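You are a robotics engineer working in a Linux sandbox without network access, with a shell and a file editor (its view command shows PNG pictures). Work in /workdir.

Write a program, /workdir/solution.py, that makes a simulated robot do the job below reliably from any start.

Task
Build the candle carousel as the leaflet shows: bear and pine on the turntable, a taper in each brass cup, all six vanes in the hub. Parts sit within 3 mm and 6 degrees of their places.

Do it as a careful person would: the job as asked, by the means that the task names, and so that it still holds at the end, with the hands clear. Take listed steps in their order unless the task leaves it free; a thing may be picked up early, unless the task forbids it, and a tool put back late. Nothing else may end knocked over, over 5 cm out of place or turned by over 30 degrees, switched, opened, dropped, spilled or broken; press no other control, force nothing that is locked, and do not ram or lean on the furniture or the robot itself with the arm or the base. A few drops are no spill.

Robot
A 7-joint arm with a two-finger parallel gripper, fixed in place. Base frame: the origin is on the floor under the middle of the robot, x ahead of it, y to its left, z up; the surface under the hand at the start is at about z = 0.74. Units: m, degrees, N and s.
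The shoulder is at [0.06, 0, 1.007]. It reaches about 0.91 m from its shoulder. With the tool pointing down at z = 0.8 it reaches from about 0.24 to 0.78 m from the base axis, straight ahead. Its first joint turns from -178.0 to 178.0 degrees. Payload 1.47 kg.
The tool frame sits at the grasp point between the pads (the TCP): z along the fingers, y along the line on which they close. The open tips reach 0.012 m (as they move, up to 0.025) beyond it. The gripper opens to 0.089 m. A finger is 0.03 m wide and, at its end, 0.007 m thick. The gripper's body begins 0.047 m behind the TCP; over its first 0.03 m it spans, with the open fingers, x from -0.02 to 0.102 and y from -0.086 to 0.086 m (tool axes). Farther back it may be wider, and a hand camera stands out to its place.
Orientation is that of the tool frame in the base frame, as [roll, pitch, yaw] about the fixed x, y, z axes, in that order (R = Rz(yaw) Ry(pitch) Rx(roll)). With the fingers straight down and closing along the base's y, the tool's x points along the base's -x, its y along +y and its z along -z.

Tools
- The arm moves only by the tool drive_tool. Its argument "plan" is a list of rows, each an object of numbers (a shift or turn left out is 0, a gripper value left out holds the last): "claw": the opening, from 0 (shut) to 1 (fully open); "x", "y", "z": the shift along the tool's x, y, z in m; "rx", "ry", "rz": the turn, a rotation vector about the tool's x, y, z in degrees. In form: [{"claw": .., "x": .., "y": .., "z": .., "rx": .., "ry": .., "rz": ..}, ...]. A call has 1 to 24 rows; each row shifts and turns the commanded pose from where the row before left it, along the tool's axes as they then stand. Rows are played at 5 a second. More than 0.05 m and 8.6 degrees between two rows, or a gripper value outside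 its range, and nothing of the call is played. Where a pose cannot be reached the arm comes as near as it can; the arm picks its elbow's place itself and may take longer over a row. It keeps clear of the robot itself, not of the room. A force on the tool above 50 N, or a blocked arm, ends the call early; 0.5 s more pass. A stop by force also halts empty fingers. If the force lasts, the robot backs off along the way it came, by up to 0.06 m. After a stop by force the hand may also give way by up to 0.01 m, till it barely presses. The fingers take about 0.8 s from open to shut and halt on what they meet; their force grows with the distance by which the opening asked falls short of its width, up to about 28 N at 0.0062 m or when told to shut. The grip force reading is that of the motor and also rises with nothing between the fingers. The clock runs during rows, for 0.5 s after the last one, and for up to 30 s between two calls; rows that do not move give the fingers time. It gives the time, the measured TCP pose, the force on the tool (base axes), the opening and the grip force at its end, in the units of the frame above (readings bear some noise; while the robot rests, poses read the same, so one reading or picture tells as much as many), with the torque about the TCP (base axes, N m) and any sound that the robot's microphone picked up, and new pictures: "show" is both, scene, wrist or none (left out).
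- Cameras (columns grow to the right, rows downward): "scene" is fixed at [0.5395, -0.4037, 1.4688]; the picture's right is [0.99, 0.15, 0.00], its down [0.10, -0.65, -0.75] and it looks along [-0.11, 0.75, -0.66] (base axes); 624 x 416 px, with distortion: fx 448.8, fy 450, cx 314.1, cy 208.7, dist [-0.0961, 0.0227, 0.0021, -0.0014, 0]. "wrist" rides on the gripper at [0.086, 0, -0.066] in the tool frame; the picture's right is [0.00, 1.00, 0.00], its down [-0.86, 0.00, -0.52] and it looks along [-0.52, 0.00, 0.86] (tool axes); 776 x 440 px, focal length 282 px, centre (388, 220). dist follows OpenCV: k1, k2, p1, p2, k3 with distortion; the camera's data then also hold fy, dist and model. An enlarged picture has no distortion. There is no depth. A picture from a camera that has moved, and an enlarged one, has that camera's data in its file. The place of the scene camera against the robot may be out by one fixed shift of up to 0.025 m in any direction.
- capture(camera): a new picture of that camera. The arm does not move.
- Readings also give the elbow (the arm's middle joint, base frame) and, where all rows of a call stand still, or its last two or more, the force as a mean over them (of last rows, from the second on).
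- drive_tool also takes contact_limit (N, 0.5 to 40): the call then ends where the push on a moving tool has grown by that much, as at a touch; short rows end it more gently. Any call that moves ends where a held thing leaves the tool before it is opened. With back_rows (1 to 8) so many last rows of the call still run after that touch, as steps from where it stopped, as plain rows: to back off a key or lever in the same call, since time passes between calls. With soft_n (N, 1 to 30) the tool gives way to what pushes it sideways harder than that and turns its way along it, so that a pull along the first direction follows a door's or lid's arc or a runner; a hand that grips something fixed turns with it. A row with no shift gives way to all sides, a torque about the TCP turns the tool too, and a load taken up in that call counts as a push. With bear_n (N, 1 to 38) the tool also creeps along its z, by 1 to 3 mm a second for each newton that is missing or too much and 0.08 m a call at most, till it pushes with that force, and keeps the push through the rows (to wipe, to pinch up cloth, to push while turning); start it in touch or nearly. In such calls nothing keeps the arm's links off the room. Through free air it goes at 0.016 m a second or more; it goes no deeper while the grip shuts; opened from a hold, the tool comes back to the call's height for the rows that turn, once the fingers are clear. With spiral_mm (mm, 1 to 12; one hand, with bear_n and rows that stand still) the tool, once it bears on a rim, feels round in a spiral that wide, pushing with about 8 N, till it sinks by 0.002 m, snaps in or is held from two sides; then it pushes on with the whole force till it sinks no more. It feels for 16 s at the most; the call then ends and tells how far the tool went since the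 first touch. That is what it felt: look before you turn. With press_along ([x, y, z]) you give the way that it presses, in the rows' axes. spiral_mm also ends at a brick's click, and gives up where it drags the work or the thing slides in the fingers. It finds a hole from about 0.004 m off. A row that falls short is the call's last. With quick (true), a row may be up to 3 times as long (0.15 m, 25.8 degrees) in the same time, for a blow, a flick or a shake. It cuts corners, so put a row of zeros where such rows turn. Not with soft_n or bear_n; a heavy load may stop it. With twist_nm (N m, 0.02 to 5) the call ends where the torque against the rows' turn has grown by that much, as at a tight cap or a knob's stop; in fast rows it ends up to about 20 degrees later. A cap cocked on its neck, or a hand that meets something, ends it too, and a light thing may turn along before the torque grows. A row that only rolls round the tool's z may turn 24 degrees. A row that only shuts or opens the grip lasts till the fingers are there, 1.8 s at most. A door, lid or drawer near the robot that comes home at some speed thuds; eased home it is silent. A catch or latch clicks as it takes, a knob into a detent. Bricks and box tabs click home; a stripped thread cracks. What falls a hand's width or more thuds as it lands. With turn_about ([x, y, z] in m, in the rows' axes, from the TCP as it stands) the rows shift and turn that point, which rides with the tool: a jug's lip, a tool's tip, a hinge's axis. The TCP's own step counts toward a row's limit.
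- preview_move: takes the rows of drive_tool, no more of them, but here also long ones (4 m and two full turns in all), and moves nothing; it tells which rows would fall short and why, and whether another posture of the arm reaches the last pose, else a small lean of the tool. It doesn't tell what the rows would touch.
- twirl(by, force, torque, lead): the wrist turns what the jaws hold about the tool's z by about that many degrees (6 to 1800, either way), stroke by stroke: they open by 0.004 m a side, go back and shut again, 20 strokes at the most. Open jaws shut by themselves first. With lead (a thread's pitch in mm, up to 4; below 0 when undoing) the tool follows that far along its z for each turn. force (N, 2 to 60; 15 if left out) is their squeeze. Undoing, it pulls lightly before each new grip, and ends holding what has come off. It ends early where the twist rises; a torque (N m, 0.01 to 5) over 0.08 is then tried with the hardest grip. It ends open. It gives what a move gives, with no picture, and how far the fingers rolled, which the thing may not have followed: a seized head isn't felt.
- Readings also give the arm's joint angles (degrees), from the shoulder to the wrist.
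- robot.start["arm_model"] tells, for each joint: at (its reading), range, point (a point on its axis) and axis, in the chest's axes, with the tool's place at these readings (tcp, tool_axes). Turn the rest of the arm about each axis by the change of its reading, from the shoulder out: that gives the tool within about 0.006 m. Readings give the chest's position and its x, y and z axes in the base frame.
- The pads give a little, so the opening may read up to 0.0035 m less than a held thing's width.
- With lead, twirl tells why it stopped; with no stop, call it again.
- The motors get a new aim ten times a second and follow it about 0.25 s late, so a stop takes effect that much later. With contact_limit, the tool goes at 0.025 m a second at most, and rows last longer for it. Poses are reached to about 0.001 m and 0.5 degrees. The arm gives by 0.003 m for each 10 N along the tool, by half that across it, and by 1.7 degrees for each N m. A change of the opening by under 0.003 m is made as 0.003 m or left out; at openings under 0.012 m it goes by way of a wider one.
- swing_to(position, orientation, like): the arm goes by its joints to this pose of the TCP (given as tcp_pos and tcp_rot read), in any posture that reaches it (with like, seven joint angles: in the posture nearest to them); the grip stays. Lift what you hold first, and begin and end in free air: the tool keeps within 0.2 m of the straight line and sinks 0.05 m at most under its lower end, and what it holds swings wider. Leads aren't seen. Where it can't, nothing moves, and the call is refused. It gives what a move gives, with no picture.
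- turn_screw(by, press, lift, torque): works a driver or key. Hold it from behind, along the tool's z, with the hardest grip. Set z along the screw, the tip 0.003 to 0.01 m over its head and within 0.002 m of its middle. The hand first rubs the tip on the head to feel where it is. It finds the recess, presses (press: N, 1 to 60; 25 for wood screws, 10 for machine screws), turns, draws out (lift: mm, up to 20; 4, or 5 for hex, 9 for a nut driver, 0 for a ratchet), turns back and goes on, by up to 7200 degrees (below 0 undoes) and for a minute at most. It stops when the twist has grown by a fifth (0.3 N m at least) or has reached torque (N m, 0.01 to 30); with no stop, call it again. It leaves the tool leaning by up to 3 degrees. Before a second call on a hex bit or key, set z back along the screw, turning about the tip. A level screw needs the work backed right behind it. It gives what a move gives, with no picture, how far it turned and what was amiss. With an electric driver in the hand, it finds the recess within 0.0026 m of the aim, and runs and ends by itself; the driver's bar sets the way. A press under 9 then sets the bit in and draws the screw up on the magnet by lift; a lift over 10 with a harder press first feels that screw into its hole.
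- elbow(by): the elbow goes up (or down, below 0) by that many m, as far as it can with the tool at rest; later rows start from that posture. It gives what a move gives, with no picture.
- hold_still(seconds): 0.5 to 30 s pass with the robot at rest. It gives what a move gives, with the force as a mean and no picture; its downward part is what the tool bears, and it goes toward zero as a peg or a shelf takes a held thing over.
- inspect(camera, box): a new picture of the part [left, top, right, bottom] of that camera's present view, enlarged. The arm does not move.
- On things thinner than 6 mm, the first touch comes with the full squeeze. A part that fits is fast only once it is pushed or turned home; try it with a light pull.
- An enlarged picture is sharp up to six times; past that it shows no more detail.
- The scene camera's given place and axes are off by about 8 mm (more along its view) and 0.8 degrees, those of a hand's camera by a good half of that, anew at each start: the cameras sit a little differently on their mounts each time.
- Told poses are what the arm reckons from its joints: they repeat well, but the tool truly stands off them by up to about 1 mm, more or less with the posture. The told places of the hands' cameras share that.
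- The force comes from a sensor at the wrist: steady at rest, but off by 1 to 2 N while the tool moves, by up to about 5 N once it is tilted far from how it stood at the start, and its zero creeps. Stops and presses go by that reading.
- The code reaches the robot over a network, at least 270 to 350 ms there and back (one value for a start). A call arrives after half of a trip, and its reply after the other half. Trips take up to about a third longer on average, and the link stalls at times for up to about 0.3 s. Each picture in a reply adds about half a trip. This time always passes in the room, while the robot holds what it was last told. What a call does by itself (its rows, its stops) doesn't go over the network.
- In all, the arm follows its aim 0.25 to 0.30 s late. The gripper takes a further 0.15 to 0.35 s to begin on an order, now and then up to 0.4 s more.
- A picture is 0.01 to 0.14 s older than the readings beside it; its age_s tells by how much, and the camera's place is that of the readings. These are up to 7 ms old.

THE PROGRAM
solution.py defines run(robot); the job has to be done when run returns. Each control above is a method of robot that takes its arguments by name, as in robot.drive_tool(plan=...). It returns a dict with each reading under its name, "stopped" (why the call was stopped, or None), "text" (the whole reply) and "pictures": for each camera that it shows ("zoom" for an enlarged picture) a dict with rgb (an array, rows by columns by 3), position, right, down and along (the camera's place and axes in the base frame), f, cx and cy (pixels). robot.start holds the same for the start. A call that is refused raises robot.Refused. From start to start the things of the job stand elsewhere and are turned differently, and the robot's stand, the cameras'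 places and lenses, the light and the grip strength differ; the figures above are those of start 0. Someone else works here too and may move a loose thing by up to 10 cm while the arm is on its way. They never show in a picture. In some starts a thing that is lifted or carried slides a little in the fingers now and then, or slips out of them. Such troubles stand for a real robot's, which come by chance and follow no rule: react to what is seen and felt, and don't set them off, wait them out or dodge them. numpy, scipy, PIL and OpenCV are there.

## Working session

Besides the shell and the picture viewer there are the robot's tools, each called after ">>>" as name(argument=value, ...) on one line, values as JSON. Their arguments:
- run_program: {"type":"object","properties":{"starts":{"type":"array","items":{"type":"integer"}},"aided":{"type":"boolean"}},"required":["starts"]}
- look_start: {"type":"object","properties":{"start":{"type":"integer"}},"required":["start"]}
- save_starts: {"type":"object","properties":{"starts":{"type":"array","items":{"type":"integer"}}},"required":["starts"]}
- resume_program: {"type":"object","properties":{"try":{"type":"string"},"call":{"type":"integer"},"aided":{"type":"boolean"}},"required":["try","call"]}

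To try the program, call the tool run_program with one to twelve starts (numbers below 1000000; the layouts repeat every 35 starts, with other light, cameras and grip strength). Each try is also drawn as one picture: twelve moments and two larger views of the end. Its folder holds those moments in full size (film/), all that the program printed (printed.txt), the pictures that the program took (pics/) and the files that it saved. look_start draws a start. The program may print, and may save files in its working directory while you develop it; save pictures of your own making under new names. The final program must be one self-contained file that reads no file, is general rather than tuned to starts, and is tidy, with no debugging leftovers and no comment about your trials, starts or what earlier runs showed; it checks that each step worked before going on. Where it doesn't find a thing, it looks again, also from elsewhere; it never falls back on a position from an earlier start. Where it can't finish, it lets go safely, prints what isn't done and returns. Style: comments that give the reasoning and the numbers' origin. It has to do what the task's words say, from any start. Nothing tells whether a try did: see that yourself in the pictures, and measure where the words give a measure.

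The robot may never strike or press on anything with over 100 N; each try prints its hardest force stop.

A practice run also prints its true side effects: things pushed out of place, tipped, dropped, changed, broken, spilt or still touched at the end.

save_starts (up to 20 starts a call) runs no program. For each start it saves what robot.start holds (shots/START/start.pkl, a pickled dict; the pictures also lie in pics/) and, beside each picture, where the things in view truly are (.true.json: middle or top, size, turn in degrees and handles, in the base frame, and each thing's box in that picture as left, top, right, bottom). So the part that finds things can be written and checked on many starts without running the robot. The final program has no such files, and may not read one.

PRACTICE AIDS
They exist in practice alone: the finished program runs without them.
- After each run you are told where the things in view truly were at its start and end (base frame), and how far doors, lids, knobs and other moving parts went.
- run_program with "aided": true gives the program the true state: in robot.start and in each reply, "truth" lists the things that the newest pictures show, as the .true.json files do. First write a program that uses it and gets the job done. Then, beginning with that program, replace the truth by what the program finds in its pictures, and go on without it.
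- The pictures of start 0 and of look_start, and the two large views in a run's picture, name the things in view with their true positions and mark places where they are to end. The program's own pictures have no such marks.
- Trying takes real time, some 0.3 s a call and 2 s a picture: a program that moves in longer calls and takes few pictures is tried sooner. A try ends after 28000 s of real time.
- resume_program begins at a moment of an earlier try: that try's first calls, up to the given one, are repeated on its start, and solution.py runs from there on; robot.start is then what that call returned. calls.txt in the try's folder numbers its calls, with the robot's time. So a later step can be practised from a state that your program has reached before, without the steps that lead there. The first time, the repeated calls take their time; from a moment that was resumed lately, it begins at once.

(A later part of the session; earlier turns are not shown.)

```bash
cd /workdir && cat src/70_planning.py
```

```text
# ---------------------------------------------------------------------------
# Grasps, and room for the hand
# ---------------------------------------------------------------------------

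GAP = 4 * MM        # between an open pad and the part: the looks are good to about 1 mm
STANDOFF = 45 * MM  # how far the hand stands back from a grasp, along its fingers
# Added to the hand's boxes when planning; the fingers are measured closely, the body roughly.
PADDING = MM * np.array([0, 0.5, 1.5, 2, 2, 2, 5, 6, 6, 6, 10])[:, None, None] * [[-1], [1]]

# tool is the tool's pose in the part's frame, and hold the same once the pads have shut; a grasp
# that is not firm only serves to move a part to where it can be taken better.
Grasp = collections.namedtuple("Grasp", "tool hold width cost firm")
DOWNWARD = rot("x", 180)


def padded_boxes(opening):
    boxes = hand_boxes(opening)
    return np.where(boxes == 0, 0, boxes + PADDING)


def pinches(centre, frames, width, pitches, depths, sides=(0,), cost=0.0, firm=True):
    """Grasps that close along each frame's y on a point of the part (mm).

    The fingers come along the frame's z, pitched about y. depths tell how far their tips go
    past the point, the best first, and sides how far it lies off the middle of the pads.
    """
    for frame, pitch, depth, side in itertools.product(frames, pitches, depths, sides):
        tool = (shift(*np.array(centre) * MM) @ frame @ rot("y", pitch)
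                @ shift(side * MM, 0, depth * MM - fingertip(width * MM)))
        yield Grasp(tool, tool, width * MM, cost + 0.08 * (depths[0] - depth) + 0.04 * abs(side), firm)


def both_ways(frame=DOWNWARD):
    return [frame, frame @ rot("z", 180)]


def fan(*angles):
    return sorted({sign * angle for angle in angles for sign in (1, -1)}, key=abs)


def vane_grasps():
    # With the peg towards the camera, it and its socket are seen as it goes in.
    for frame, cost in zip(both_ways(), (2.5, 0.0)):
        for roll in fan(0, 8, 16, 24, 32, 44, 56, 66):
            # The pads turn the shank flat from 10 degrees off; beyond, it jams on its corners.
            width = 7.8 * np.cos(np.radians(roll)) + 12 * abs(np.sin(np.radians(roll)))
            for x in (20, 24, 14):
                for grasp in pinches((x, 0, 6), [rot("x", roll) @ frame], width, fan(0, 8, 16, 28, 42),
                                     (3.5, 2, 0.5), cost=cost + np.sqrt(abs(roll) / 4) + abs(20 - x) / 30,
                                     firm=abs(roll) < 10):
                    yield grasp._replace(hold=rolled(-roll * grasp.firm) @ grasp.tool)
    for roll in fan(90, 100):
        yield from pinches((21, 0, 6), both_ways(rot("x", roll)), 12 + (abs(roll) > 90), fan(0, 20),
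                           (3, 1.5), cost=2, firm=False)
    yield from pinches((0, 0, -7.5), both_ways(rot("z", 90)), 8, fan(0, 20, 40, 60), (5, 2),
                       (0, 7, -7), cost=3, firm=False)


def squared(tool, opening):
    """The hold on a vane's shank once the pads have shut. The opening tells whether they have turned
    it flat on its sides (7.8 mm) or on its top and bottom (11.7 mm)."""
    roll = wrap(np.degrees(np.arctan2(tool[2, 1], tool[1, 1])), 180)
    if opening < 8.5 * MM:
        return rolled(-roll) @ tool
    return rolled(np.copysign(90, roll) - roll) @ tool if opening < 12.2 * MM and abs(roll) > 50 else tool


def upright_grasps(kind):
    around, sides = [spin @ DOWNWARD for spin in spins(20, 360)], (0, 7, -7)
    if kind is TURNTABLE:
        yield from pinches((0, 0, 143), around, 10, fan(0, 15, 30, 45), (6.5, 3), sides)
        yield from pinches((0, 0, 95), around, 18, fan(50, 65, 80), (10,), cost=1)
    elif kind in (BEAR, PINE):
        yield from pinches((-2, 0, 33) if kind is BEAR else (0, 0, 34), both_ways(), 8,
                           fan(0, 15, 30, 40, 50, 60), (10, 5), sides)
        # Far out the fingers have to lean outward, whichever way the figure faces.
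        yield from (grasp._replace(cost=grasp.cost + 6) for grasp in fallen_grasps(kind))
    elif kind is TAPER:
        yield from pinches((0, 0, 60), around, 18, fan(0, 15, 30, 45, 60), (10, 5))
    else:
        yield from pinches((0, 0, 10), around, 56.4, fan(0, 15, 30, 45, 55, 65), (7, 3), sides)


def fallen_grasps(kind):
    """Grasps about whose closing line a fallen part can be turned up again; a figure is taken by
    its widest points. So near the table, tilted pads can only use a corner."""
    around = [spin @ DOWNWARD for spin in spins(15, 360)]
    edgewise = both_ways(rot("z", 90) @ DOWNWARD)
    centre, frames, width = {TURNTABLE: ((0, 0, 80), around, 18), TAPER: ((0, 0, 60), around, 18),
                             BEAR: ((3.7, 0, 29), edgewise, 45.6), PINE: ((0, 0, 18.5), edgewise, 38),
                             HUB: ((0, 0, 9), around, 56.4)}[kind]
    pitches = fan(*range(30, 181 if kind is HUB else 106, 15))
    return pinches(centre, frames, width, pitches, (6, 2), (0, 10, -10), firm=kind is TAPER)


def opened(grasp):
    return grasp.width + 2 * GAP


def hover_over(tool):
    """Where the hand waits for a last look: back along its fingers, and above the part."""
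    return shift(z=0.02) @ tool @ shift(z=-STANDOFF)


def raised(rise, outward):
    """A shift up a part's way: straight for the 30 mm near its seat, and from there 25 mm outward,
    which keeps the hand off the turntable's shaft and collar."""
    return shift(*(rise * UP + outward * np.clip((rise - 0.03) / 2, 0, 0.025)))


@functools.lru_cache(None)
def grasps_of(kind, fallen=False):
    """The grasps in which the hand meets the part with its pads alone."""
    def blindness(grasp):
        """From 0 to 1 as the camera sees less than a fifth of the part's lowest 12 mm."""
        foot = some(kind.shape.cloud[kind.shape.cloud[:, 2] < kind.nose[2] + 12 * MM], 80)
        bodies = [(kind.shape, np.eye(4)), (hand_shape(round(grasp.width / MM)), grasp.tool)]
        return max(0, 1 - 5 * (~hidden(foot, (grasp.tool @ MOUNT)[:3, 3], bodies)).mean())

    def fits(grasp):
        points = apply(inv(grasp.tool), kind.shape.cloud)
        points = points[points[:, 2] < 0.03]
        return (box_clearance(hand_boxes(grasp.width + 2.4 * MM), points).min() > 0.6 * MM
                and box_clearance(padded_boxes(opened(grasp))[2:], points).min() > 2 * MM)
    grasps = vane_grasps() if kind is VANE else fallen_grasps(kind) if fallen else upright_grasps(kind)
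    return [grasp._replace(cost=grasp.cost + (4 * blindness(grasp) if grasp.firm else 0))
            for grasp in grasps if fits(grasp)]


def tightness(room):
    """The cost of having so little room; under 1 mm is too little."""
    return 6 * max(0, 1 - room / (6 * MM)) ** 2 if room >= MM else np.inf


def over_table(grasps, T):
    """For a part at T: the grasps that leave the hand room above the table, and what that costs."""
    lows = [apply(T @ grasp.tool, box_corners(padded_boxes(opened(grasp))))[..., 2].min() for grasp in grasps]
    return [(grasp, tightness(low - TABLE)) for grasp, low in zip(grasps, lows) if low - TABLE >= MM]


def landings(kind, grasp):
    """The best ways to set a part so held on a level surface: (cost, side, pose over the origin).

    Its usual side is best. To keep the hand off the surface, the part may be let go leaning
    so far that it still falls onto that side, or from up to 12 mm."""
    hand, ways = apply(grasp.tool, box_corners(padded_boxes(opened(grasp))).reshape(-1, 3)), []
    for (side, rest), angle in itertools.product(enumerate(kind.rests), range(0, kind.slack + 1, 9)):
        T = pose(turn(unit(np.cross((rest @ grasp.tool)[:3, 2], -UP)) * np.radians(angle))) @ rest
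        lowest, upward = (apply(T, kind.shape.corners)[:, 2].min(), (T @ grasp.tool)[2, 2])
        drop = max(0, lowest - apply(T, hand)[:, 2].min() + 3 * MM)
        if drop < 12 * MM:
            ways.append((12 * side + angle / 15 + drop / (3 * MM) + 2 * (1 + upward), side,
                         shift(*-apply(T, kind.shape.centre)[:2], drop - lowest) @ T))
    return sorted(ways, key=lambda way: way[0])[:2]


class Space:
    """The room that the table and the things on it leave; never told as more than 40 mm."""

    def __init__(self, scene, *but, swept=False):
        clouds = [thing.cloud for thing in scene.things if thing not in but] + scene.swept() * swept
        self.cloud = np.vstack([*clouds, scene.strangers, [(0, 0, 0)]])
        self.tree = cKDTree(self.cloud)

    def for_hand(self, tool, opening):
        boxes, room = padded_boxes(opening), 0.04
        points = (self.cloud - tool[:3, 3]) @ tool[:3, :3]
        points = points[(points[:, 2] < 0.07) & (np.abs(points[:, 1]) < 0.13)
                        & (np.abs(points[:, 0] - 0.03) < 0.13)]
        # A thinned cloud narrows the search down to the points that can be the nearest.
        for stride, slack in ((16, 0.012), (1, 0)):
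            if len(points):
                distance = box_clearance(boxes, points[::stride])
                room = min(room, distance.min())
                points = points[np.repeat(distance < room + slack + 0.02, stride)[:len(points)]]
        return min(room, apply(tool, box_corners(boxes))[..., 2].min() - TABLE)

    def for_points(self, points, radius=0.0):
        distance = self.tree.query(points, distance_upper_bound=radius + 0.04)[0].min()
        return min(distance - radius, points[:, 2].min() - radius - TABLE, 0.04)

    def for_grasp(self, tool, grasp, rise, outward):
        """The least room as the open hand comes or goes along its fingers, and as the shut one
        comes from above or goes up."""
        moves = [(tool @ shift(z=-back), opened(grasp)) for back in (0, 0.012, 0.027, STANDOFF)]
        moves += [(raised(up, outward) @ tool, grasp.width) for up in np.arange(0, rise + 0.01, 0.018)]
        room = 1.0
        for T, opening in moves:
            room = min(room, self.for_hand(T, opening))
            if room < MM:
                break
        return room


# ---------------------------------------------------------------------------
# Choosing grasps, view points and ways
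# ---------------------------------------------------------------------------

def posture_cost(joints, room):
    """Low for postures well within the joints' ranges, with elbow and forearm upright."""
    cost = 3 * np.clip(1 - room / 20, 0, 1) ** 2 + 0.3 * (joints[:, 2] ** 2 + joints[:, 4] ** 2)
    return np.where(room < 3, np.inf, cost)


def cheapest(costs, extra, patience):
    """The index for which costs + extra(index) is least, or None, and that sum. extra is never
    below 0 and takes long to work out, so the search ends once little is left to gain."""
    choice, least = None, np.inf
    for count, index in enumerate(np.argsort(costs)[:patience]):
        if costs[index] + count / 200 >= least:
            break
        total = costs[index] + extra(index)
        if total < least:
            choice, least = index, total
    return choice, least


def lift_height(part):
    """Enough to draw a part out of whatever holds it, and to clear the low things around."""
    return 0.04 + part.kind.entry * (not part.standing)


# Where a part is to go: its pose, how far above that the way down has to be free, what the
# choice costs and, unless it is the bare table: the (parent, seat), the part's spin in the seat,
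# and the direction away from the shaft.
Goal = collections.namedtuple("Goal", "pose rise cost home spin outward", defaults=(None, None, 0))
Plan = collections.namedtuple("Plan", "cost grasp goal")
NO_PLAN = Plan(np.inf, None, None)
# The cost of putting a part down and taking it anew; a plain, roomy plan costs 1 or 2.
DETOUR = 8
# How far (m) the farthest point of hand or load moves for a radian of each joint.
SWEEP = np.array([0.75, 0.75, 0.5, 0.55, 0.3, 0.35, 0.15])


class Planner:
    def __init__(self, arm, scene):
        self.arm, self.chain, self.scene = arm, arm.chain, scene
        self.shunned = []  # tool poses at which something went wrong

    def bearing(self, point):
        """Azimuth and distance of a point from the shoulder."""
        x, y = point[:2] - self.chain.shoulder[:2]
        return np.degrees(np.arctan2(y, x)), np.hypot(x, y)

    def postures(self, tools):
        """Joints and costs for tool poses; fingers that point up or into the table are out."""
        joints, costs = np.zeros((len(tools), 7)), np.full(len(tools), np.inf)
        worth = (tools[:, 2, 2] < -0.1) & (tools[:, 2, 3] > TABLE - 0.02)
        if worth.any():
            joints[worth], room = self.chain.inverse(tools[worth])
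            costs[worth] = posture_cost(joints[worth], room) + 0.5 * (1 + tools[worth, 2, 2])
        for T in self.shunned:
            # Within 30 mm and 25 degrees; a turn's matrix has the trace 1 + 2 cos(angle).
            costs += 3 * ((np.linalg.norm(tools[:, :3, 3] - T[:3, 3], axis=1) < 0.03)
                          & ((tools[:, :3, :3] * T[:3, :3]).sum((1, 2)) > 2.81))
        return joints, costs

    def station_cost(self, space, tool, joints, grasp, rise, outward=0):
        """The cost of tight room around a grasp, and of the reach to the ends of its ways."""
        room = space.for_grasp(tool, grasp, rise, outward)
        if room < MM or space.for_points(self.chain.link_spheres(joints[None])[0], 0.06) < 0.01:
            return np.inf
        ends = [hover_over(tool)] + [raised(min(rise, up), outward) @ tool for up in (0.07, 0.11, 0.15)]
        costs = posture_cost(*self.chain.inverse(ends, joints))
        # Higher than 70 mm, the arm can go by its joints if it must, but best is a free way up.
        roofed = min(space.for_hand(shift(z=up) @ hover_over(tool), grasp.width) for up in (0.06, 0.12)) < 5 * MM
        return tightness(room) + 0.5 * max(*costs[:2], min(costs.max(), 8)) + 10 * roofed

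    def transfer(self, part, choices, most=None, held=False):
        """The best of these (grasp, goals) to take the part with, and its best goal; only the `most`
        that promise best are tried. For a part that is held, only the goal's side counts."""
        space, grasps = Space(self.scene, part), [grasp for grasp, _ in choices]
        costs, held = np.array([grasp.cost for grasp in grasps]), held or part is self.arm.load
        if grasps and not held:
            taking, cost = self.postures(part.pose @ np.array([grasp.tool for grasp in grasps]))
            costs = costs + cost

        @functools.lru_cache(None)
        def take_cost(k):
            return 0 if held else self.station_cost(space, part.pose @ grasps[k].tool, taking[k],
                                                    grasps[k], lift_height(part))

        promise = costs + [min((goal.cost for goal in goals), default=np.inf) for _, goals in choices]
        tried = (k for k in np.argsort(promise) if promise[k] < np.inf and not (most and take_cost(k) == np.inf))
        pairs = [(k, goal) for k in itertools.islice(tried, most) for goal in choices[k][1]]
        if not pairs:
            return NO_PLAN
        puts = np.array([goal.pose @ (grasps[k].hold if goal.home else grasps[k].tool) for k, goal in pairs])
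        putting, cost = self.postures(puts)

        def extra(index):
            k, goal = pairs[index]
            if take_cost(k) == np.inf:
                return np.inf
            return take_cost(k) + self.station_cost(space, puts[index], putting[index], grasps[k],
                                                    goal.rise, goal.outward)

        index, cost = cheapest(cost + [costs[k] + goal.cost for k, goal in pairs], extra, 6000)
        return NO_PLAN if index is None else Plan(cost, grasps[pairs[index][0]], pairs[index][1])

    def plan(self, part, to_seat=True):
        """Straight to a seat if that goes well, else to a place where the part is easier to take."""
        if part is self.arm.load:
            grasps = [Grasp(inv(part.local), inv(part.local), self.arm.opening, 0, part.firm)]
        else:
            grasps = [grasp for grasp, _ in over_table(grasps_of(part.kind, lean(part.pose) > 45), part.pose)]
        seats = self.seat_goals(part.kind) if to_seat else []
        direct = self.transfer(part, [(grasp, seats) for grasp in grasps if grasp.firm])
        if direct.cost < DETOUR:
            return direct
        spots = functools.lru_cache(None)(lambda side: self.table_spots(part, side))
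        relay = self.transfer(part, [(grasp, self.table_goals(part, grasp, spots)) for grasp in grasps], 80)
        return direct if direct.cost < relay.cost + DETOUR else relay._replace(cost=relay.cost + DETOUR)

    def seat_goals(self, kind):
        """The places that the next part of this kind may take, in each turn that it may have."""
        homes, base = self.scene.open_seats(kind), self.scene.one(BASE)
        if kind is VANE:
            # As in the leaflet: every other socket first, so that the hub stays in balance.
            threes = [[home for home in homes if any(home[1] is seat for seat in SOCKETS[k::2])]
                      for k in (0, 1)]
            homes = next((three for three in threes if 0 < len(three) < 3), homes)
        top = max(thing.corners[:, 2].max() for thing in self.scene.family(base))
        step, goals = 30 if kind in (TURNTABLE, TAPER) else kind.period, []
        for (parent, seat), spin in itertools.product(homes, spins(step, 360)):
            askew = wrap(heading(spin), 180) * (kind is TURNTABLE)
            if kind in PLAY:
                # With its rings to the arm's left and right, the turntable offers both alike; turned
                # so, the hub has no socket straight away from the arm, where the wrist's range ends.
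                spin = rot("z", self.bearing(base.centre)[0] + 90 - heading(parent.pose)) @ spin
            T = parent.pose @ seat @ spin
            rise = max(top - apply(T, kind.nose)[2], kind.entry) + 0.025
            outward = unit((T - parent.pose)[:3, 3] * (1, 1, 0)) * (kind in (BEAR, PINE, TAPER))
            goals.append(Goal(T, rise, (askew / 40) ** 2, (parent, seat), spin, outward))
        return goals

    def free_spots(self, part, count=4):
        """Places well within the table, at an easy reach and far from other things."""
        cloud = Space(self.scene, part).cloud
        x, y = np.meshgrid(*2 * [np.arange(-0.7, 0.7, 0.02)])
        reach, places = np.hypot(x, y).ravel(), np.c_[x.ravel(), y.ravel()] + self.chain.shoulder[:2]
        free = np.minimum(cKDTree(cloud[:, :2]).query(places)[0], -beyond(self.scene.outline, places))
        free -= np.linalg.norm((part.kind.shape.corners - part.kind.shape.centre)[:, :2], axis=1).max()
        worth = np.minimum(free, 0.07) - 2 * (reach - 0.45) ** 2
        worth[(free < 0.02) | (reach < 0.3) | (reach > 0.68)] = -np.inf
        spots = []
        while len(spots) < count and worth.max() > -np.inf:
            spots.append((places[worth.argmax()], 20 * (0.07 - worth.max())))
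            worth[np.linalg.norm(places - spots[-1][0], axis=1) < 0.08] = -np.inf
        return spots

    def table_spots(self, part, side):
        """(frame, cost) on the bare table. Best are those that leave a part on this side turned so
        that the arm can take it on from there: to its seat, or else to a better side."""
        kind, rest = part.kind, part.kind.rests[side]
        grasps = [grasp._replace(cost=grasp.cost + cost)
                  for grasp, cost in over_table(grasps_of(kind, side > 0), shift(z=TABLE) @ rest)]
        if side:
            onward = min(grasps, key=lambda grasp: grasp.cost + (landings(kind, grasp) or [(99,)])[0][0])
        else:
            seats = self.seat_goals(kind)
            onward = self.transfer(part, [(grasp, seats) for grasp in grasps if grasp.firm], held=True).grasp
        spots = [(shift(*place, TABLE) @ spin, cost) for place, cost in self.free_spots(part)
                 for spin in spins(30, 360)]
        onward, space = onward or grasps[0], Space(self.scene, part)
        tools = np.reshape([frame @ rest @ onward.tool for frame, _ in spots], (-1, 4, 4))
        later = [min(cost + self.station_cost(space, tool, joints, onward, 0.05), 10)
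                 for tool, joints, cost in zip(tools, *self.postures(tools))]
        # To put it back as it lies would gain nothing.
        return [(frame, cost + min(more - min(later), 8) + 8 * alike(kind, frame @ rest, part.pose, 0.03, 20))
                for (frame, cost), more in zip(spots, later)]

    def table_goals(self, part, grasp, spots):
        ways = landings(part.kind, grasp)
        if part is self.arm.load:
            # As a last resort it is put down as it hangs, with the fingers just clear of the table.
            hand = apply(self.arm.pose, box_corners(padded_boxes(opened(grasp))))
            lowest = min(hand[..., 2].min() - 3 * MM, part.corners[:, 2].min())
            ways.append((40, 0, shift(*-part.centre[:2], -lowest) @ part.pose))
        return [Goal(frame @ T, 0.05, cost + spot_cost) for cost, side, T in ways for frame, spot_cost in spots(side)]

    def view_point(self, points, things, distance, earlier, turned=False):
        """A tool pose from which the camera sees the points (of these things) from
        a new side or, with turned, with the hand turned anew."""
        centre, tools, sights = (points.min(0) + points.max(0)) / 2, [], []
        rays = unit(np.array([(0, 0, 1), (0, -0.4, 1), (0.45, -0.2, 1), (-0.45, -0.2, 1)]))
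        for yaw, tilt, ray, back in itertools.product(range(-150, 151, 30), (-10, 10, 30, 50), rays,
                                                      (distance, distance + 0.08)):
            T = pointing_down(self.bearing(centre)[0] + yaw, tilt)
            sights.append((T @ MOUNT)[:3, :3] @ ray)
            tools.append(shift(*(centre - back * sights[-1] - (T @ MOUNT)[:3, 3])) @ T)
        tools, sights = np.array(tools), np.array(sights)
        joints, costs = self.postures(tools)
        costs += 0.3 * np.abs(joints - self.arm.joints).max(1) + 2.5 * (1 + sights[:, 2])
        costs[1::2] += 1
        for view in earlier:
            apart = np.arccos(np.clip(sights @ unit(centre - view.camera[:3, 3]), -1, 1))
            costs += 3 * np.clip(1 - apart / np.radians(40), 0, 1)
            costs += 4 * turned * np.clip(tools[:, :3, 0] @ view.tool[:3, 0], 0, 1)
        space, bodies, load = Space(self.scene, swept=True), self.scene.bodies(*things), self.arm.load
        probes, hand = some(points, 30), hand_shape(round(self.arm.opening / MM))

        def extra(index):
            tool = tools[index]
            if self.room_at(space, joints[index:index + 1])[0] < 0.035:
                return np.inf
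            own = [(hand, tool)] + ([(load.kind.shape, tool @ load.local)] if load else [])
            return 4 * hidden(probes, (tool @ MOUNT)[:3, 3], bodies + own).mean()

        index, _ = cheapest(costs, extra, 300)
        if index is None:
            raise Setback("there is no place to look from")
        return tools[index]

    def room_at(self, space, joints):
        """The room for hand, forearm and load in each posture."""
        rooms, load = [], self.arm.load
        for tool, links in zip(self.chain.forward(joints)[0], self.chain.link_spheres(joints)):
            rooms.append(min(space.for_hand(tool, self.arm.opening), space.for_points(links, 0.06)))
            if load:
                points = apply(tool @ load.local, some(load.kind.shape.cloud, 300))
                rooms[-1] = min(rooms[-1], space.for_points(points))
        return np.array(rooms)

    def above(self, joints, height):
        """A posture with the tool raised to that height, if it is lower: straight up or nearly
        where the reach allows that, else by leaning the whole arm back at the shoulder."""
        tool = self.chain.forward(joints[None])[0][0]
        if height < tool[2, 3] + 0.01:
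            return []
        outward = unit((tool[:3, 3] - self.chain.shoulder) * (1, 1, 0))
        found, room = self.chain.inverse([shift(*(out * outward + (height - tool[2, 3]) * UP)) @ tool
                                          for out in (0, -0.03, 0.03, -0.06, 0.06)], joints)
        leaning = np.tile(joints, (60, 1))
        leaning[:, 1] = np.linspace(joints[1], self.chain.limits[1, 0], 60)
        leaning = leaning[self.chain.forward(leaning)[0][:, 2, 3] > height]
        return [*found[room > 1], *leaning][:1]

    def safe_height(self, start, end):
        """The tool's height for passing over all that someone might have pushed into its way."""
        track, load = self.chain.forward(np.linspace(start, end, 12))[0], self.arm.load
        own = box_corners(hand_boxes(self.arm.opening)).reshape(-1, 3)
        own = np.r_[own, apply(load.local, load.kind.shape.corners)] if load else own
        # Within 0.2 m of the track: 0.1 for the push and 0.1 for the hand.
        near = cKDTree(track[:, :2, 3])
        tops = [thing.corners[:, 2].max() for thing in self.scene.things
                if thing.kind is not LEAFLET and near.query(thing.corners[:, :2])[0].min() < 0.2]
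        return max(tops, default=TABLE) - (track[:, 2, :3] @ own.T).min() + 0.025

    def route(self, joints, space):
        """Postures to swing through: the lowest way up, over and down that is safe and keeps
        30 mm from everything, except near its ends. Low, since a part that slips falls least."""
        start = self.arm.joints
        ends = self.chain.forward(np.array([start, joints]))[0][:, :3, 3]
        end_rooms = self.room_at(space, np.array([start, joints]))
        best, most = None, -np.inf
        for height in self.safe_height(start, joints) + np.array([0, 0.05, 0.1, 0.16, 0.24, -0.06, -0.12]):
            way = [start, *self.above(start, height), *self.above(joints, height), joints]
            steps = np.vstack([np.linspace(a, b, 2 + int((np.abs(b - a) * SWEEP).max() / 0.02))
                               for a, b in zip(way, way[1:])])
            away = np.linalg.norm(self.chain.forward(steps)[0][:, None, :3, 3] - ends, axis=2)
            wanted = np.minimum((0.7 * end_rooms + 0.1 * away).min(1), 0.03)
            spare = (self.room_at(space, steps) - wanted).min()
            if spare > most:
                best, most = way, spare
            if spare > -MM:
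                break
        return [q for a, b in zip(best, best[1:]) for q in self.chain.swings(a, b) if most > -0.012]

    def reach(self, tools, station=None):
        """Postures for tool poses and their room; near a station, in the posture planned for it."""
        return self.chain.inverse(tools, None if station is None else self.chain.inverse(station)[0])

    def travel(self, goal, station=None):
        """Swing to a tool pose, and if that can be, clear of wherever the hub's vanes may spin."""
        (joints,), (room,) = self.reach(goal, station)
        if room < 0:
            raise Setback("the place is out of reach")
        way = self.route(joints, Space(self.scene, swept=True)) or self.route(joints, Space(self.scene))
        if not way:
            raise Setback("there is no free way for the arm")
        for q in way[:-1]:
            self.arm.swing(self.chain.forward(q[None])[0][0], q)
        self.arm.swing(goal, joints)
```

```bash
cd /workdir && cat src/80_lookout.py src/90_builder.py
```

```text
# ---------------------------------------------------------------------------
# Looking about with the hand camera
# ---------------------------------------------------------------------------

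# The survey goes out and back, high enough to pass over the leaflet. For each sweep: the
# camera's distance from the shoulder, the tilt of the fingers, and the azimuths.
SURVEY_HEIGHT = 1.19
SWEEPS = ((0.57, 15, (100, 60, 25, -10, -50)), (0.72, 35, (-35, 0, 30, 60, 95)))
# Spreads of a held part's pose about the fingertips: level, across the pads and down. The pads centre
# it, its weight may draw it down or turn it a little, and only a knock shifts it far.
IN_HAND, KNOCKED = (1, 0.3, 2, 3, 4, 1), (6, 1, 6, 5, 15, 5)


class Lookout:
    def __init__(self, robot, planner):
        self.robot, self.planner, self.arm, self.scene = robot, planner, planner.arm, planner.scene
        self.lens, self.surveys, self.gauge_views = Lens(), 0, []
        self.first = View(robot.start["pictures"]["wrist"], self.arm.opening, self.lens)
        self.expected_hold = None

    def picture(self, points=None):
        """A picture of the whole view, or enlarged about the points (sharp up to six times)."""
        size = self.first.size
        low, high = 0 * size, size
        if points is not None:
            pixels = self.first.project(apply(self.first.tool @ inv(self.arm.pose), points))[0]
            low, high = np.clip([pixels.min(0), pixels.max(0)], 0, size)
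        half = size / 2 * np.clip(1.2 * ((high - low) / size).max(), 1 / 6, 1)
        middle = np.clip((low + high) / 2, half, size - half)
        box = np.r_[middle - half, middle + half].round().astype(int).tolist()
        reply = self.robot.inspect(camera="wrist", box=box)
        view = View(reply["pictures"]["zoom"], self.arm.opening, self.lens)
        self.arm.correct(view.tool)
        if self.arm.load:
            view.own.append(self.arm.load.body)
        return view

    def close_ups(self, things, count, distance, earlier=(), watch=False, turned=False):
        """Add pictures of the things from new sides; with watch, a whole view goes with each."""
        views, points = list(earlier), np.vstack([thing.cloud for thing in things])
        for _ in range(count):
            self.planner.travel(self.planner.view_point(points, things, distance, views, turned))
            if watch:
                views.append(self.picture())
                self.watch(views[-1])
            views.append(self.picture(points))
        return views

    def watch(self, view):
        """Make sure that nothing in a whole view has been moved."""
        for thing in self.scene.things:
            if (thing.parent is None and self.scene.left_its_place(thing, view)
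                    and (thing.kind is LEAFLET or self.scene.refit(thing, [view]).support < FOUND)):
                raise Setback(f"a {thing.kind.name} is no longer where it was")

    def overview(self):
        """Pictures of the whole table, each time from other places, and the carousel in them."""
        views, space = [], Space(self.scene, swept=True)
        for reach, tilt, azimuths in SWEEPS:
            for azimuth in np.add(azimuths, (0, -12, 8)[self.surveys % 3]):
                tool = pointing_down(0, tilt)
                tool = (shift(*self.planner.chain.shoulder[:2], SURVEY_HEIGHT) @ rot("z", azimuth)
                        @ shift(*((reach, 0, 0) - (tool @ MOUNT)[:3, 3])) @ tool)
                joints, room = self.planner.chain.inverse(tool)
                if room[0] > 1 and self.planner.room_at(space, joints)[0] > 0.035:
                    self.planner.travel(tool)
                    views.append(self.picture())
        self.surveys += 1
        if not views:
            raise Setback("there is no place to look from")
        if not self.gauge_views:
            self.lens.learn_hue(views)
            self.scene.outline = whole_table(views).table_outline()
        if not self.scene.find_base(whole_table(views)):
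            raise Setback("the base is not to be seen")
        if self.gauge_views:
            self.audit()
        else:
            self.calibrate(views)
        return views

    def calibrate(self, distant):
        """Find the camera's true seat from the base, which is large and of known size."""
        base = self.scene.one(BASE)
        if not self.scene.all(LEAFLET):
            self.scene.search(LEAFLET, whole_table(distant), USUAL)
        # What else stands on the table is not known yet, so the hand keeps above the turntable's top.
        around = np.mgrid[-0.3:0.3:0.02, -0.3:0.3:0.02].reshape(2, -1).T
        self.scene.strangers = level(base.centre[:2] + around, TABLE + 0.13)
        near = self.close_ups([base], 4, 0.28, turned=True)
        for _ in range(2):
            base.put(calibrate(self.lens, BASE.shape, base.pose, near + distant))
            found = best_fit(BASE, base.pose, near, [])
            base.put(found.pose)
        if found.support < 0.5:
            self.lens.correction = np.eye(4)
            self.scene.things.remove(base)
            raise Setback("the pictures of the base do not agree")
        self.gauge_views = near

    def calibrate_near(self):
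        """From afar, a shift of the camera looks like a turn; close looks tell them apart."""
        base = self.scene.one(BASE)
        near = self.close_ups([base], 3, 0.13, turned=True)
        poses = [base.pose, fit(BASE.shape, base.pose, near, others=self.scene.bodies(base)).pose]
        # The earlier pictures only count if the base has not been moved since.
        views = near + self.gauge_views * bool(gap(*poses)[0] < 1.5 * MM)
        base.put(calibrate(self.lens, BASE.shape, poses[1], views, self.scene.bodies(base), NEARBY))

    def survey(self):
        """Find everything anew; what does not show from above is searched for from close by."""
        scene, first, top = self.scene, not self.gauge_views, whole_table(self.overview())
        scene.take_stock(top)
        scene.find_strangers(top)
        if first:
            self.calibrate_near()
        for points, things in scene.hiding_places():
            if not scene.missing():
                break
            views = []
            for _ in range(3):
                self.planner.travel(self.planner.view_point(points, things, 0.28, views))
                views.append(self.picture(np.vstack([points + step for step in level(circle(0.05, 4), 0)])))
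            scene.search_all(TopView(views, points.mean(0), 0.2), (USUAL, ON_WOOD, FALLEN))
            scene.find_strangers(top)

    def study(self, thing):
        """Measure a thing and its neighbours from close by; gives the pictures."""
        scene, views = self.scene, self.close_ups([thing], 2, 0.19, watch=not thing.parent)
        if thing.parent:
            scene.refit(thing.parent, views)
        found = scene.refit(thing, views)
        if found.support < SURE:
            views = self.close_ups([thing], 1, 0.19, views)
            found = scene.refit(thing, views)
        if thing.parent:
            if scene.in_its_seat(thing, found, views, 0.45):
                return views
            scene.loosen(thing)
        if found.support < SURE:
            found = scene.reconsider(thing, found, TopView(views, thing.centre, 0.13))
        if found.support < FOUND:
            raise Setback(f"the {thing.kind.name} is not where it was")
        if thing.kind is VANE:
            thing.put(right_way_up(found, views, scene.bodies(thing)).pose)
        for other in scene.things:
            if (other is not thing and not other.parent and other.kind is not LEAFLET
                    and np.linalg.norm(other.centre - thing.centre) < other.kind.shape.radius + 0.08):
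                scene.refit(other, views)
        scene.adopt()
        return views

    def confirm(self, thing, views):
        """Refit the thing. The newest picture must bear it out; earlier ones only add depth."""
        self.scene.refit(thing, views)
        newest = fit(thing.kind.shape, thing.pose, views[-1:], UNMOVED, NEARBY[2:], self.scene.bodies(thing))
        if thing.kind in PLAY and thing.parent and newest.seen < GLIMPSE:
            # The hand hides it; it stands as it did if the base and all that rides on it do.
            return (self.confirm(self.scene.one(BASE), views)
                    and all(self.scene.looks_right(rider, views) > 0.4 for rider in self.scene.children(thing)))
        if newest.support < FOUND and len(views) > 1:
            del views[:-1]
            newest = self.scene.refit(thing, views)
        return newest.support > FOUND

    def check_hold(self, view):
        """Measure how the part sits in the fingers."""
        part, tool, others = self.arm.load, self.arm.pose, self.scene.bodies()
        shape, expected = part.kind.shape, tool @ self.expected_hold
        tips = tool @ shift(z=fingertip(self.arm.opening) - 5 * MM)
        plumb = tips @ rot("y", np.degrees(np.arctan2(-tool[2, 0], -tool[2, 2])))
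        del view.own[1:]
        # A vane's shank may have stayed on its corners, or have come flat since.
        fits = [fit(shape, expected @ rolled(roll), [view], IN_HAND, FROM_AFAR[1:], others, plumb)
                for roll in (fan(0, 8) if part.kind is VANE else [0])]
        found = max(fits, key=lambda other: merit(other) + 0.04 * (other is fits[0]))
        if found.seen < 0.08:
            found = Fit(expected, 1.0, 0.0)  # too little shows to know better
        if found.support < FOUND:
            knocked = max((fit(shape, tips @ rot("y", pivoted) @ inv(tips) @ expected, [view], KNOCKED,
                               FROM_AFAR, others, plumb) for pivoted in fan(0, 12, 24)), key=merit)
            # With more freedom a fit always gains a little, so it has to gain clearly.
            if knocked.support > found.support + 0.2:
                found, self.expected_hold = knocked, inv(tool) @ knocked.pose
        if found.support < FOUND / 2:
            self.arm.wait()
            raise Setback(f"the {part.kind.name} does not sit in the fingers as it should")
        part.put(found.pose)
        view.own.append(part.body)

    def find_carousel(self, carrier):
        """Find the carousel again from above it, with a part in the hand. If the hand hides the carrier
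        of that part's seat, it is measured from the side."""
        base, view = self.scene.one(BASE), self.picture()
        self.check_hold(view)
        if self.scene.refit(base, [view]).support < 0.5:
            self.scene.find_base(TopView([view], base.centre, 0.25))
            if self.scene.refit(base, [view]).support < 0.5:
                self.overview()
                return
        seen = {thing: self.scene.refit(thing, [view]).seen
                for thing in self.scene.family(base) if thing.kind in PLAY}
        if seen.get(carrier, 1) < GLIMPSE:
            back, views = self.arm.aim, self.close_ups([carrier], 2, 0.2)
            for thing in (base, *seen):
                self.scene.refit(thing, views)
            self.planner.travel(back, self.arm.joints)

    def audit(self):
        """Look at the carousel from three sides; a part that is not in its seat is loose again."""
        base, *parts = self.scene.family(self.scene.one(BASE))
        views = self.close_ups([base, *parts], 3, 0.33)
        if self.scene.refit(base, views).support < FOUND:
            raise Setback("the base is not where it was")
        for part in parts:
            if part.parent and not self.scene.in_its_seat(part, self.scene.refit(part, views), views, 0.7):
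                self.study(part)


def whole_table(views):
    """A top view of all that the arm can reach in front of it and to its sides."""
    return TopView(views, (0.4, 0.1), 0.95)


# ---------------------------------------------------------------------------
# Building
# ---------------------------------------------------------------------------

# The force reading is off by 1 to 2 N on the move, so a touch counts from twice that.
TOUCH = 4
# Where to try (mm, along and across the camera's line of sight) if a part lands on its seat's
# rim: the tightest fit, a figure's, has 1.3 mm of play, and a picture tells least along its sight.
TRIES = ((0, 0), (0, 0), (1.3, 0), (-1.3, 0), (0, 1.3), (0, -1.3))
# Thirteen parts, some taken twice, and room for mishaps; so many rounds in vain end the work.
ROUNDS, PATIENCE = 60, 12


class Builder:
    def __init__(self, robot):
        self.arm, self.scene = Arm(robot), Scene()
        self.planner = Planner(self.arm, self.scene)
        self.lookout = Lookout(robot, self.planner)

    def build(self):
        """Work through the leaflet; after any setback, look at everything anew."""
        known, idle = False, 0
        for _ in range(ROUNDS):
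            idle += 1
            if idle > PATIENCE:
                return
            try:
                if self.arm.load:
                    self.deliver(to_seat=False)
                if not known:
                    self.rise()
                    self.lookout.survey()
                    known = True
                if self.scene.undone():
                    idle *= not self.advance(self.scene.undone()[0])
                    continue
                self.lookout.audit()
                if not self.scene.undone():
                    return
            except Setback as setback:
                print(f"Setback: {setback}.")
                known = False

    def rise(self):
        """Lift the empty hand to the survey's height, in the upright posture that plans count on."""
        arm, chain = self.arm, self.arm.chain
        if not self.scene.things:
            arm.move(shift(z=max(0, 1.1 - arm.aim[2, 3])) @ arm.aim)
        azimuth = self.planner.bearing(arm.pose[:3, 3])[0]
        tool = (shift(*chain.shoulder[:2], 1.1) @ rot("z", azimuth) @ shift(0.45)
                @ pointing_down(np.clip(-np.degrees(arm.joints[6]), -120, 120)))
        if self.scene.things:
            self.planner.travel(tool)
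        else:
            arm.swing(tool, chain.inverse(tool)[0][0])
        # Nearly shut, the fingers hide the least of the picture.
        arm.grip(0.02)

    def advance(self, kind):
        """Move one part for this step. Tells whether it is now built in."""
        part = self.choose(kind)
        views = self.lookout.study(part)
        if not part.parent:
            plan = self.planner.plan(part, to_seat=part.kind is kind)
            if plan.grasp is None:
                raise Setback(f"there is no way to take the {part.kind.name}")
            self.take(part, plan.grasp, views)
            self.deliver(to_seat=part.kind is kind)
        return part.parent is not None

    def choose(self, kind):
        """The part of this kind that is easiest to take, or else another that is in its way."""
        parts = self.scene.loose(kind)
        if not parts:
            raise Setback(f"no loose {kind.name} is to be seen")
        free = [part for part in parts if not self.scene.lying_on(part)]
        costs = [self.planner.plan(part).cost for part in free]
        if min(costs, default=np.inf) < np.inf:
            return free[np.argmin(costs)]
        others = [other for step in STEPS for other in self.scene.loose(step) if other is not parts[0]]
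        tree = cKDTree(parts[0].cloud)
        near = [other for other in others if tree.query(other.cloud)[0].min() < 0.04]
        return next(iter(self.scene.lying_on(parts[0]) + near + parts))

    def take(self, part, grasp, views):
        arm, name, planned = self.arm, part.kind.name, part.pose @ grasp.tool
        arm.grip(opened(grasp))
        self.planner.travel(hover_over(planned))
        views.append(self.lookout.picture(part.corners))
        if not self.lookout.confirm(part, views) or gap(planned, part.pose @ grasp.tool)[0] > 6 * MM:
            raise Setback(f"the {name} is not where it was")
        tool = part.pose @ grasp.tool
        arm.move(tool @ shift(z=-STANDOFF))
        arm.move(tool, 5 * MM, contact_limit=1.5 * TOUCH)
        miss = (inv(arm.pose) @ tool)[:3, 3]
        if np.linalg.norm(miss) > 2.5 * MM:
            self.give_up(tool, f"something was in the way to the {name}")
        arm.grip(0)
        if not 0.55 * grasp.width < arm.opening < grasp.width + 2.5 * MM:
            arm.grip(max(opened(grasp), arm.opening + GAP))
            self.give_up(tool, f"the fingers did not shut on the {name}")
        by_shank = part.kind is VANE and abs(grasp.tool[0, 1]) < 0.5
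        hold = shift(miss[0], 0, miss[2]) @ inv(squared(grasp.tool, arm.opening) if by_shank else grasp.tool)
        # Only flat on its shank does a vane stay put in the fingers.
        part.grasp = grasp._replace(firm=abs(hold[1, 1]) > 0.99) if part.kind is VANE else grasp
        gripped, lift = arm.aim, lift_height(part)
        self.scene.things.remove(part)
        part.parent, part.local, arm.load, self.lookout.expected_hold = arm, hold, part, hold
        if arm.move(shift(z=lift) @ gripped, 5 * MM, contact_limit=2.5 * TOUCH):
            arm.move(gripped, 3 * MM, contact_limit=TOUCH)
            self.let_go()
            self.planner.shunned.append(tool)
            raise Setback(f"the {name} is caught on something")
        self.lookout.check_hold(self.lookout.picture(part.corners))

    def give_up(self, tool, reason):
        """Draw the open hand back from a grasp, and prefer another one next time."""
        self.planner.shunned.append(tool)
        self.draw_back(tool)
        raise Setback(reason)

    def draw_back(self, tool):
        self.arm.follow([*between(self.arm.aim, tool @ shift(z=-STANDOFF), 8 * MM), hover_over(tool)])

    def let_go(self):
        part, self.arm.load = self.arm.load, None
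        part.attach(None)
        self.scene.things.append(part)
        self.arm.grip(self.arm.opening + 2 * GAP)
        self.draw_back(self.arm.aim)

    def deliver(self, to_seat):
        """Bring the held part to a seat, planning anew whenever that has moved; else put it down."""
        part = self.arm.load
        for attempt in range(6):
            goal = self.planner.plan(part, to_seat and attempt < 5).goal
            if goal is None:
                raise Setback(f"there is no place for the {part.kind.name}")
            if goal.home is None:
                return self.put_down(goal)
            if self.approach(goal):
                return self.insert(goal)

    def put_down(self, goal):
        arm, part = self.arm, self.arm.load
        self.planner.travel(shift(z=goal.rise) @ goal.pose @ inv(part.local))
        arm.move(shift(z=-MM) @ goal.pose @ inv(part.local), 2.5 * MM, contact_limit=TOUCH)
        self.let_go()
        # It now falls onto the side that is nearest to how it was held, keeping its heading.
        rest = max(part.kind.rests, key=lambda T: T[2, :3] @ part.pose[2, :3])
        rest = rot("z", heading(part.pose @ inv(rest))) @ rest
        part.put(shift(*(part.centre - apply(rest, part.kind.shape.centre))[:2], TABLE) @ rest)

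    def place_of(self, goal):
        """The goal's pose as its parent now stands."""
        return goal.home[0].pose @ goal.home[1] @ goal.spin

    def over(self, goal, rise):
        """The tool pose that holds the part so high over its seat."""
        place = self.place_of(goal)
        along_seat = min(rise, self.arm.load.kind.entry)
        return (raised(rise, goal.outward) @ shift(z=-along_seat) @ place @ shift(z=along_seat)
                @ inv(self.arm.load.local))

    def aim_at(self, goal, views):
        """Look at the part and its seat together. Tells whether both are still as planned."""
        part, parent = self.arm.load, goal.home[0]
        around = np.linalg.norm(parent.cloud - goal.pose[:3, 3], axis=1) < part.kind.shape.radius + 0.045
        views.append(self.lookout.picture(np.r_[part.corners, parent.cloud[around]]))
        before = self.over(goal, 0)
        self.lookout.check_hold(views[-1])
        return self.lookout.confirm(parent, views) and nearly(before, self.over(goal, 0))

    def approach(self, goal):
        """Come down over the seat in stages, with a look at each: someone may move the carousel.
        Tells whether the part now hangs just over its seat."""
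        arm, low = self.arm, self.arm.load.kind.entry + 0.01
        rises = np.linspace(goal.rise, low, 2 + int((goal.rise - low) / 0.07))
        rises = rises[arm.chain.inverse([self.over(goal, rise) for rise in rises])[1] > 1]
        if not len(rises):
            return False
        planned, high, views = self.over(goal, 0), self.over(goal, rises[0]), []
        self.planner.travel(high)
        self.lookout.find_carousel()
        if not (nearly(planned, self.over(goal, 0)) and nearly(high, arm.pose)):
            return False
        for rise in rises:
            blocked = rise < rises[0] and arm.move(self.over(goal, rise), 5 * MM, contact_limit=TOUCH)
            if blocked or not self.aim_at(goal, views):
                arm.move(high, 0.02)
                self.lookout.find_carousel()
                return False
        return True

    def insert(self, goal):
        """Lower the part into its seat by touch, let go, and see that it sits there."""
        arm, part, (parent, seat) = self.arm, self.arm.load, goal.home
        entry, sight = part.kind.entry, rot("z", heading(arm.pose))
        for along, across in TRIES:
            aside = shift(*apply(sight, (along * MM, across * MM, 0)))
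            arm.settle(aside @ self.over(goal, entry + 3 * MM))
            # Rows of 1.5 mm go at 7.5 mm/s; a stop comes 0.25 s late, which adds about 6 N.
            down = (self.over(goal, -2 * MM) - self.over(goal, entry + 3 * MM))[:3, 3]
            arm.move(shift(*down) @ arm.aim, 1.5 * MM, contact_limit=TOUCH)
            # On the rim, the part would stand 5.7 mm high at the least.
            if (inv(self.place_of(goal)) @ part.pose)[2, 3] < 2.8 * MM:
                break
            arm.move(self.over(goal, entry + 0.01), 4 * MM)
            if not self.aim_at(goal, []):
                arm.move(shift(z=0.02) @ arm.aim, 0.01)
                raise Setback(f"the seat of the {part.kind.name} has moved")
        else:
            self.planner.shunned.append(self.over(goal, 0))
            raise Setback(f"the {part.kind.name} does not go into its seat")
        place = self.place_of(goal)
        self.let_go()
        part.put(place)
        part.attach(parent, seat)
        views = [self.lookout.picture(np.r_[part.corners, apply(place, level(circle(0.045, 8), 0))])]
        self.scene.refit(parent, views)
        if self.scene.refit(part, views).support < 0.55 or not part.sits_in(parent, seat):
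            self.lookout.study(part)

    def finish(self):
        """Leave the hand empty and clear of everything, and tell what is not done."""
        for step in (self.lower_load, self.rise):
            try:
                step()
            except Setback as setback:
                print(f"Setback: {setback}.")
        undone = [kind.name for kind in self.scene.undone()]
        print(f"Not built in: {', '.join(undone)}." if undone else "The carousel is built.")

    def lower_load(self):
        """Put a part that is still held on the table, or at least lower it onto what is below."""
        try:
            if self.arm.load:
                self.deliver(to_seat=False)
        finally:
            if self.arm.load:
                drop = self.arm.load.corners[:, 2].min() - TABLE
                self.arm.move(shift(z=-drop) @ self.arm.aim, 3 * MM, contact_limit=TOUCH)
                self.let_go()


def nearly(A, B):
    """Whether a tool pose is so near to another that the room planned for it still holds."""
    return bool(np.all(np.less(gap(A, B), (8 * MM, 8))))


def run(robot):
    builder = Builder(robot)
    builder.build()
    builder.finish()
```

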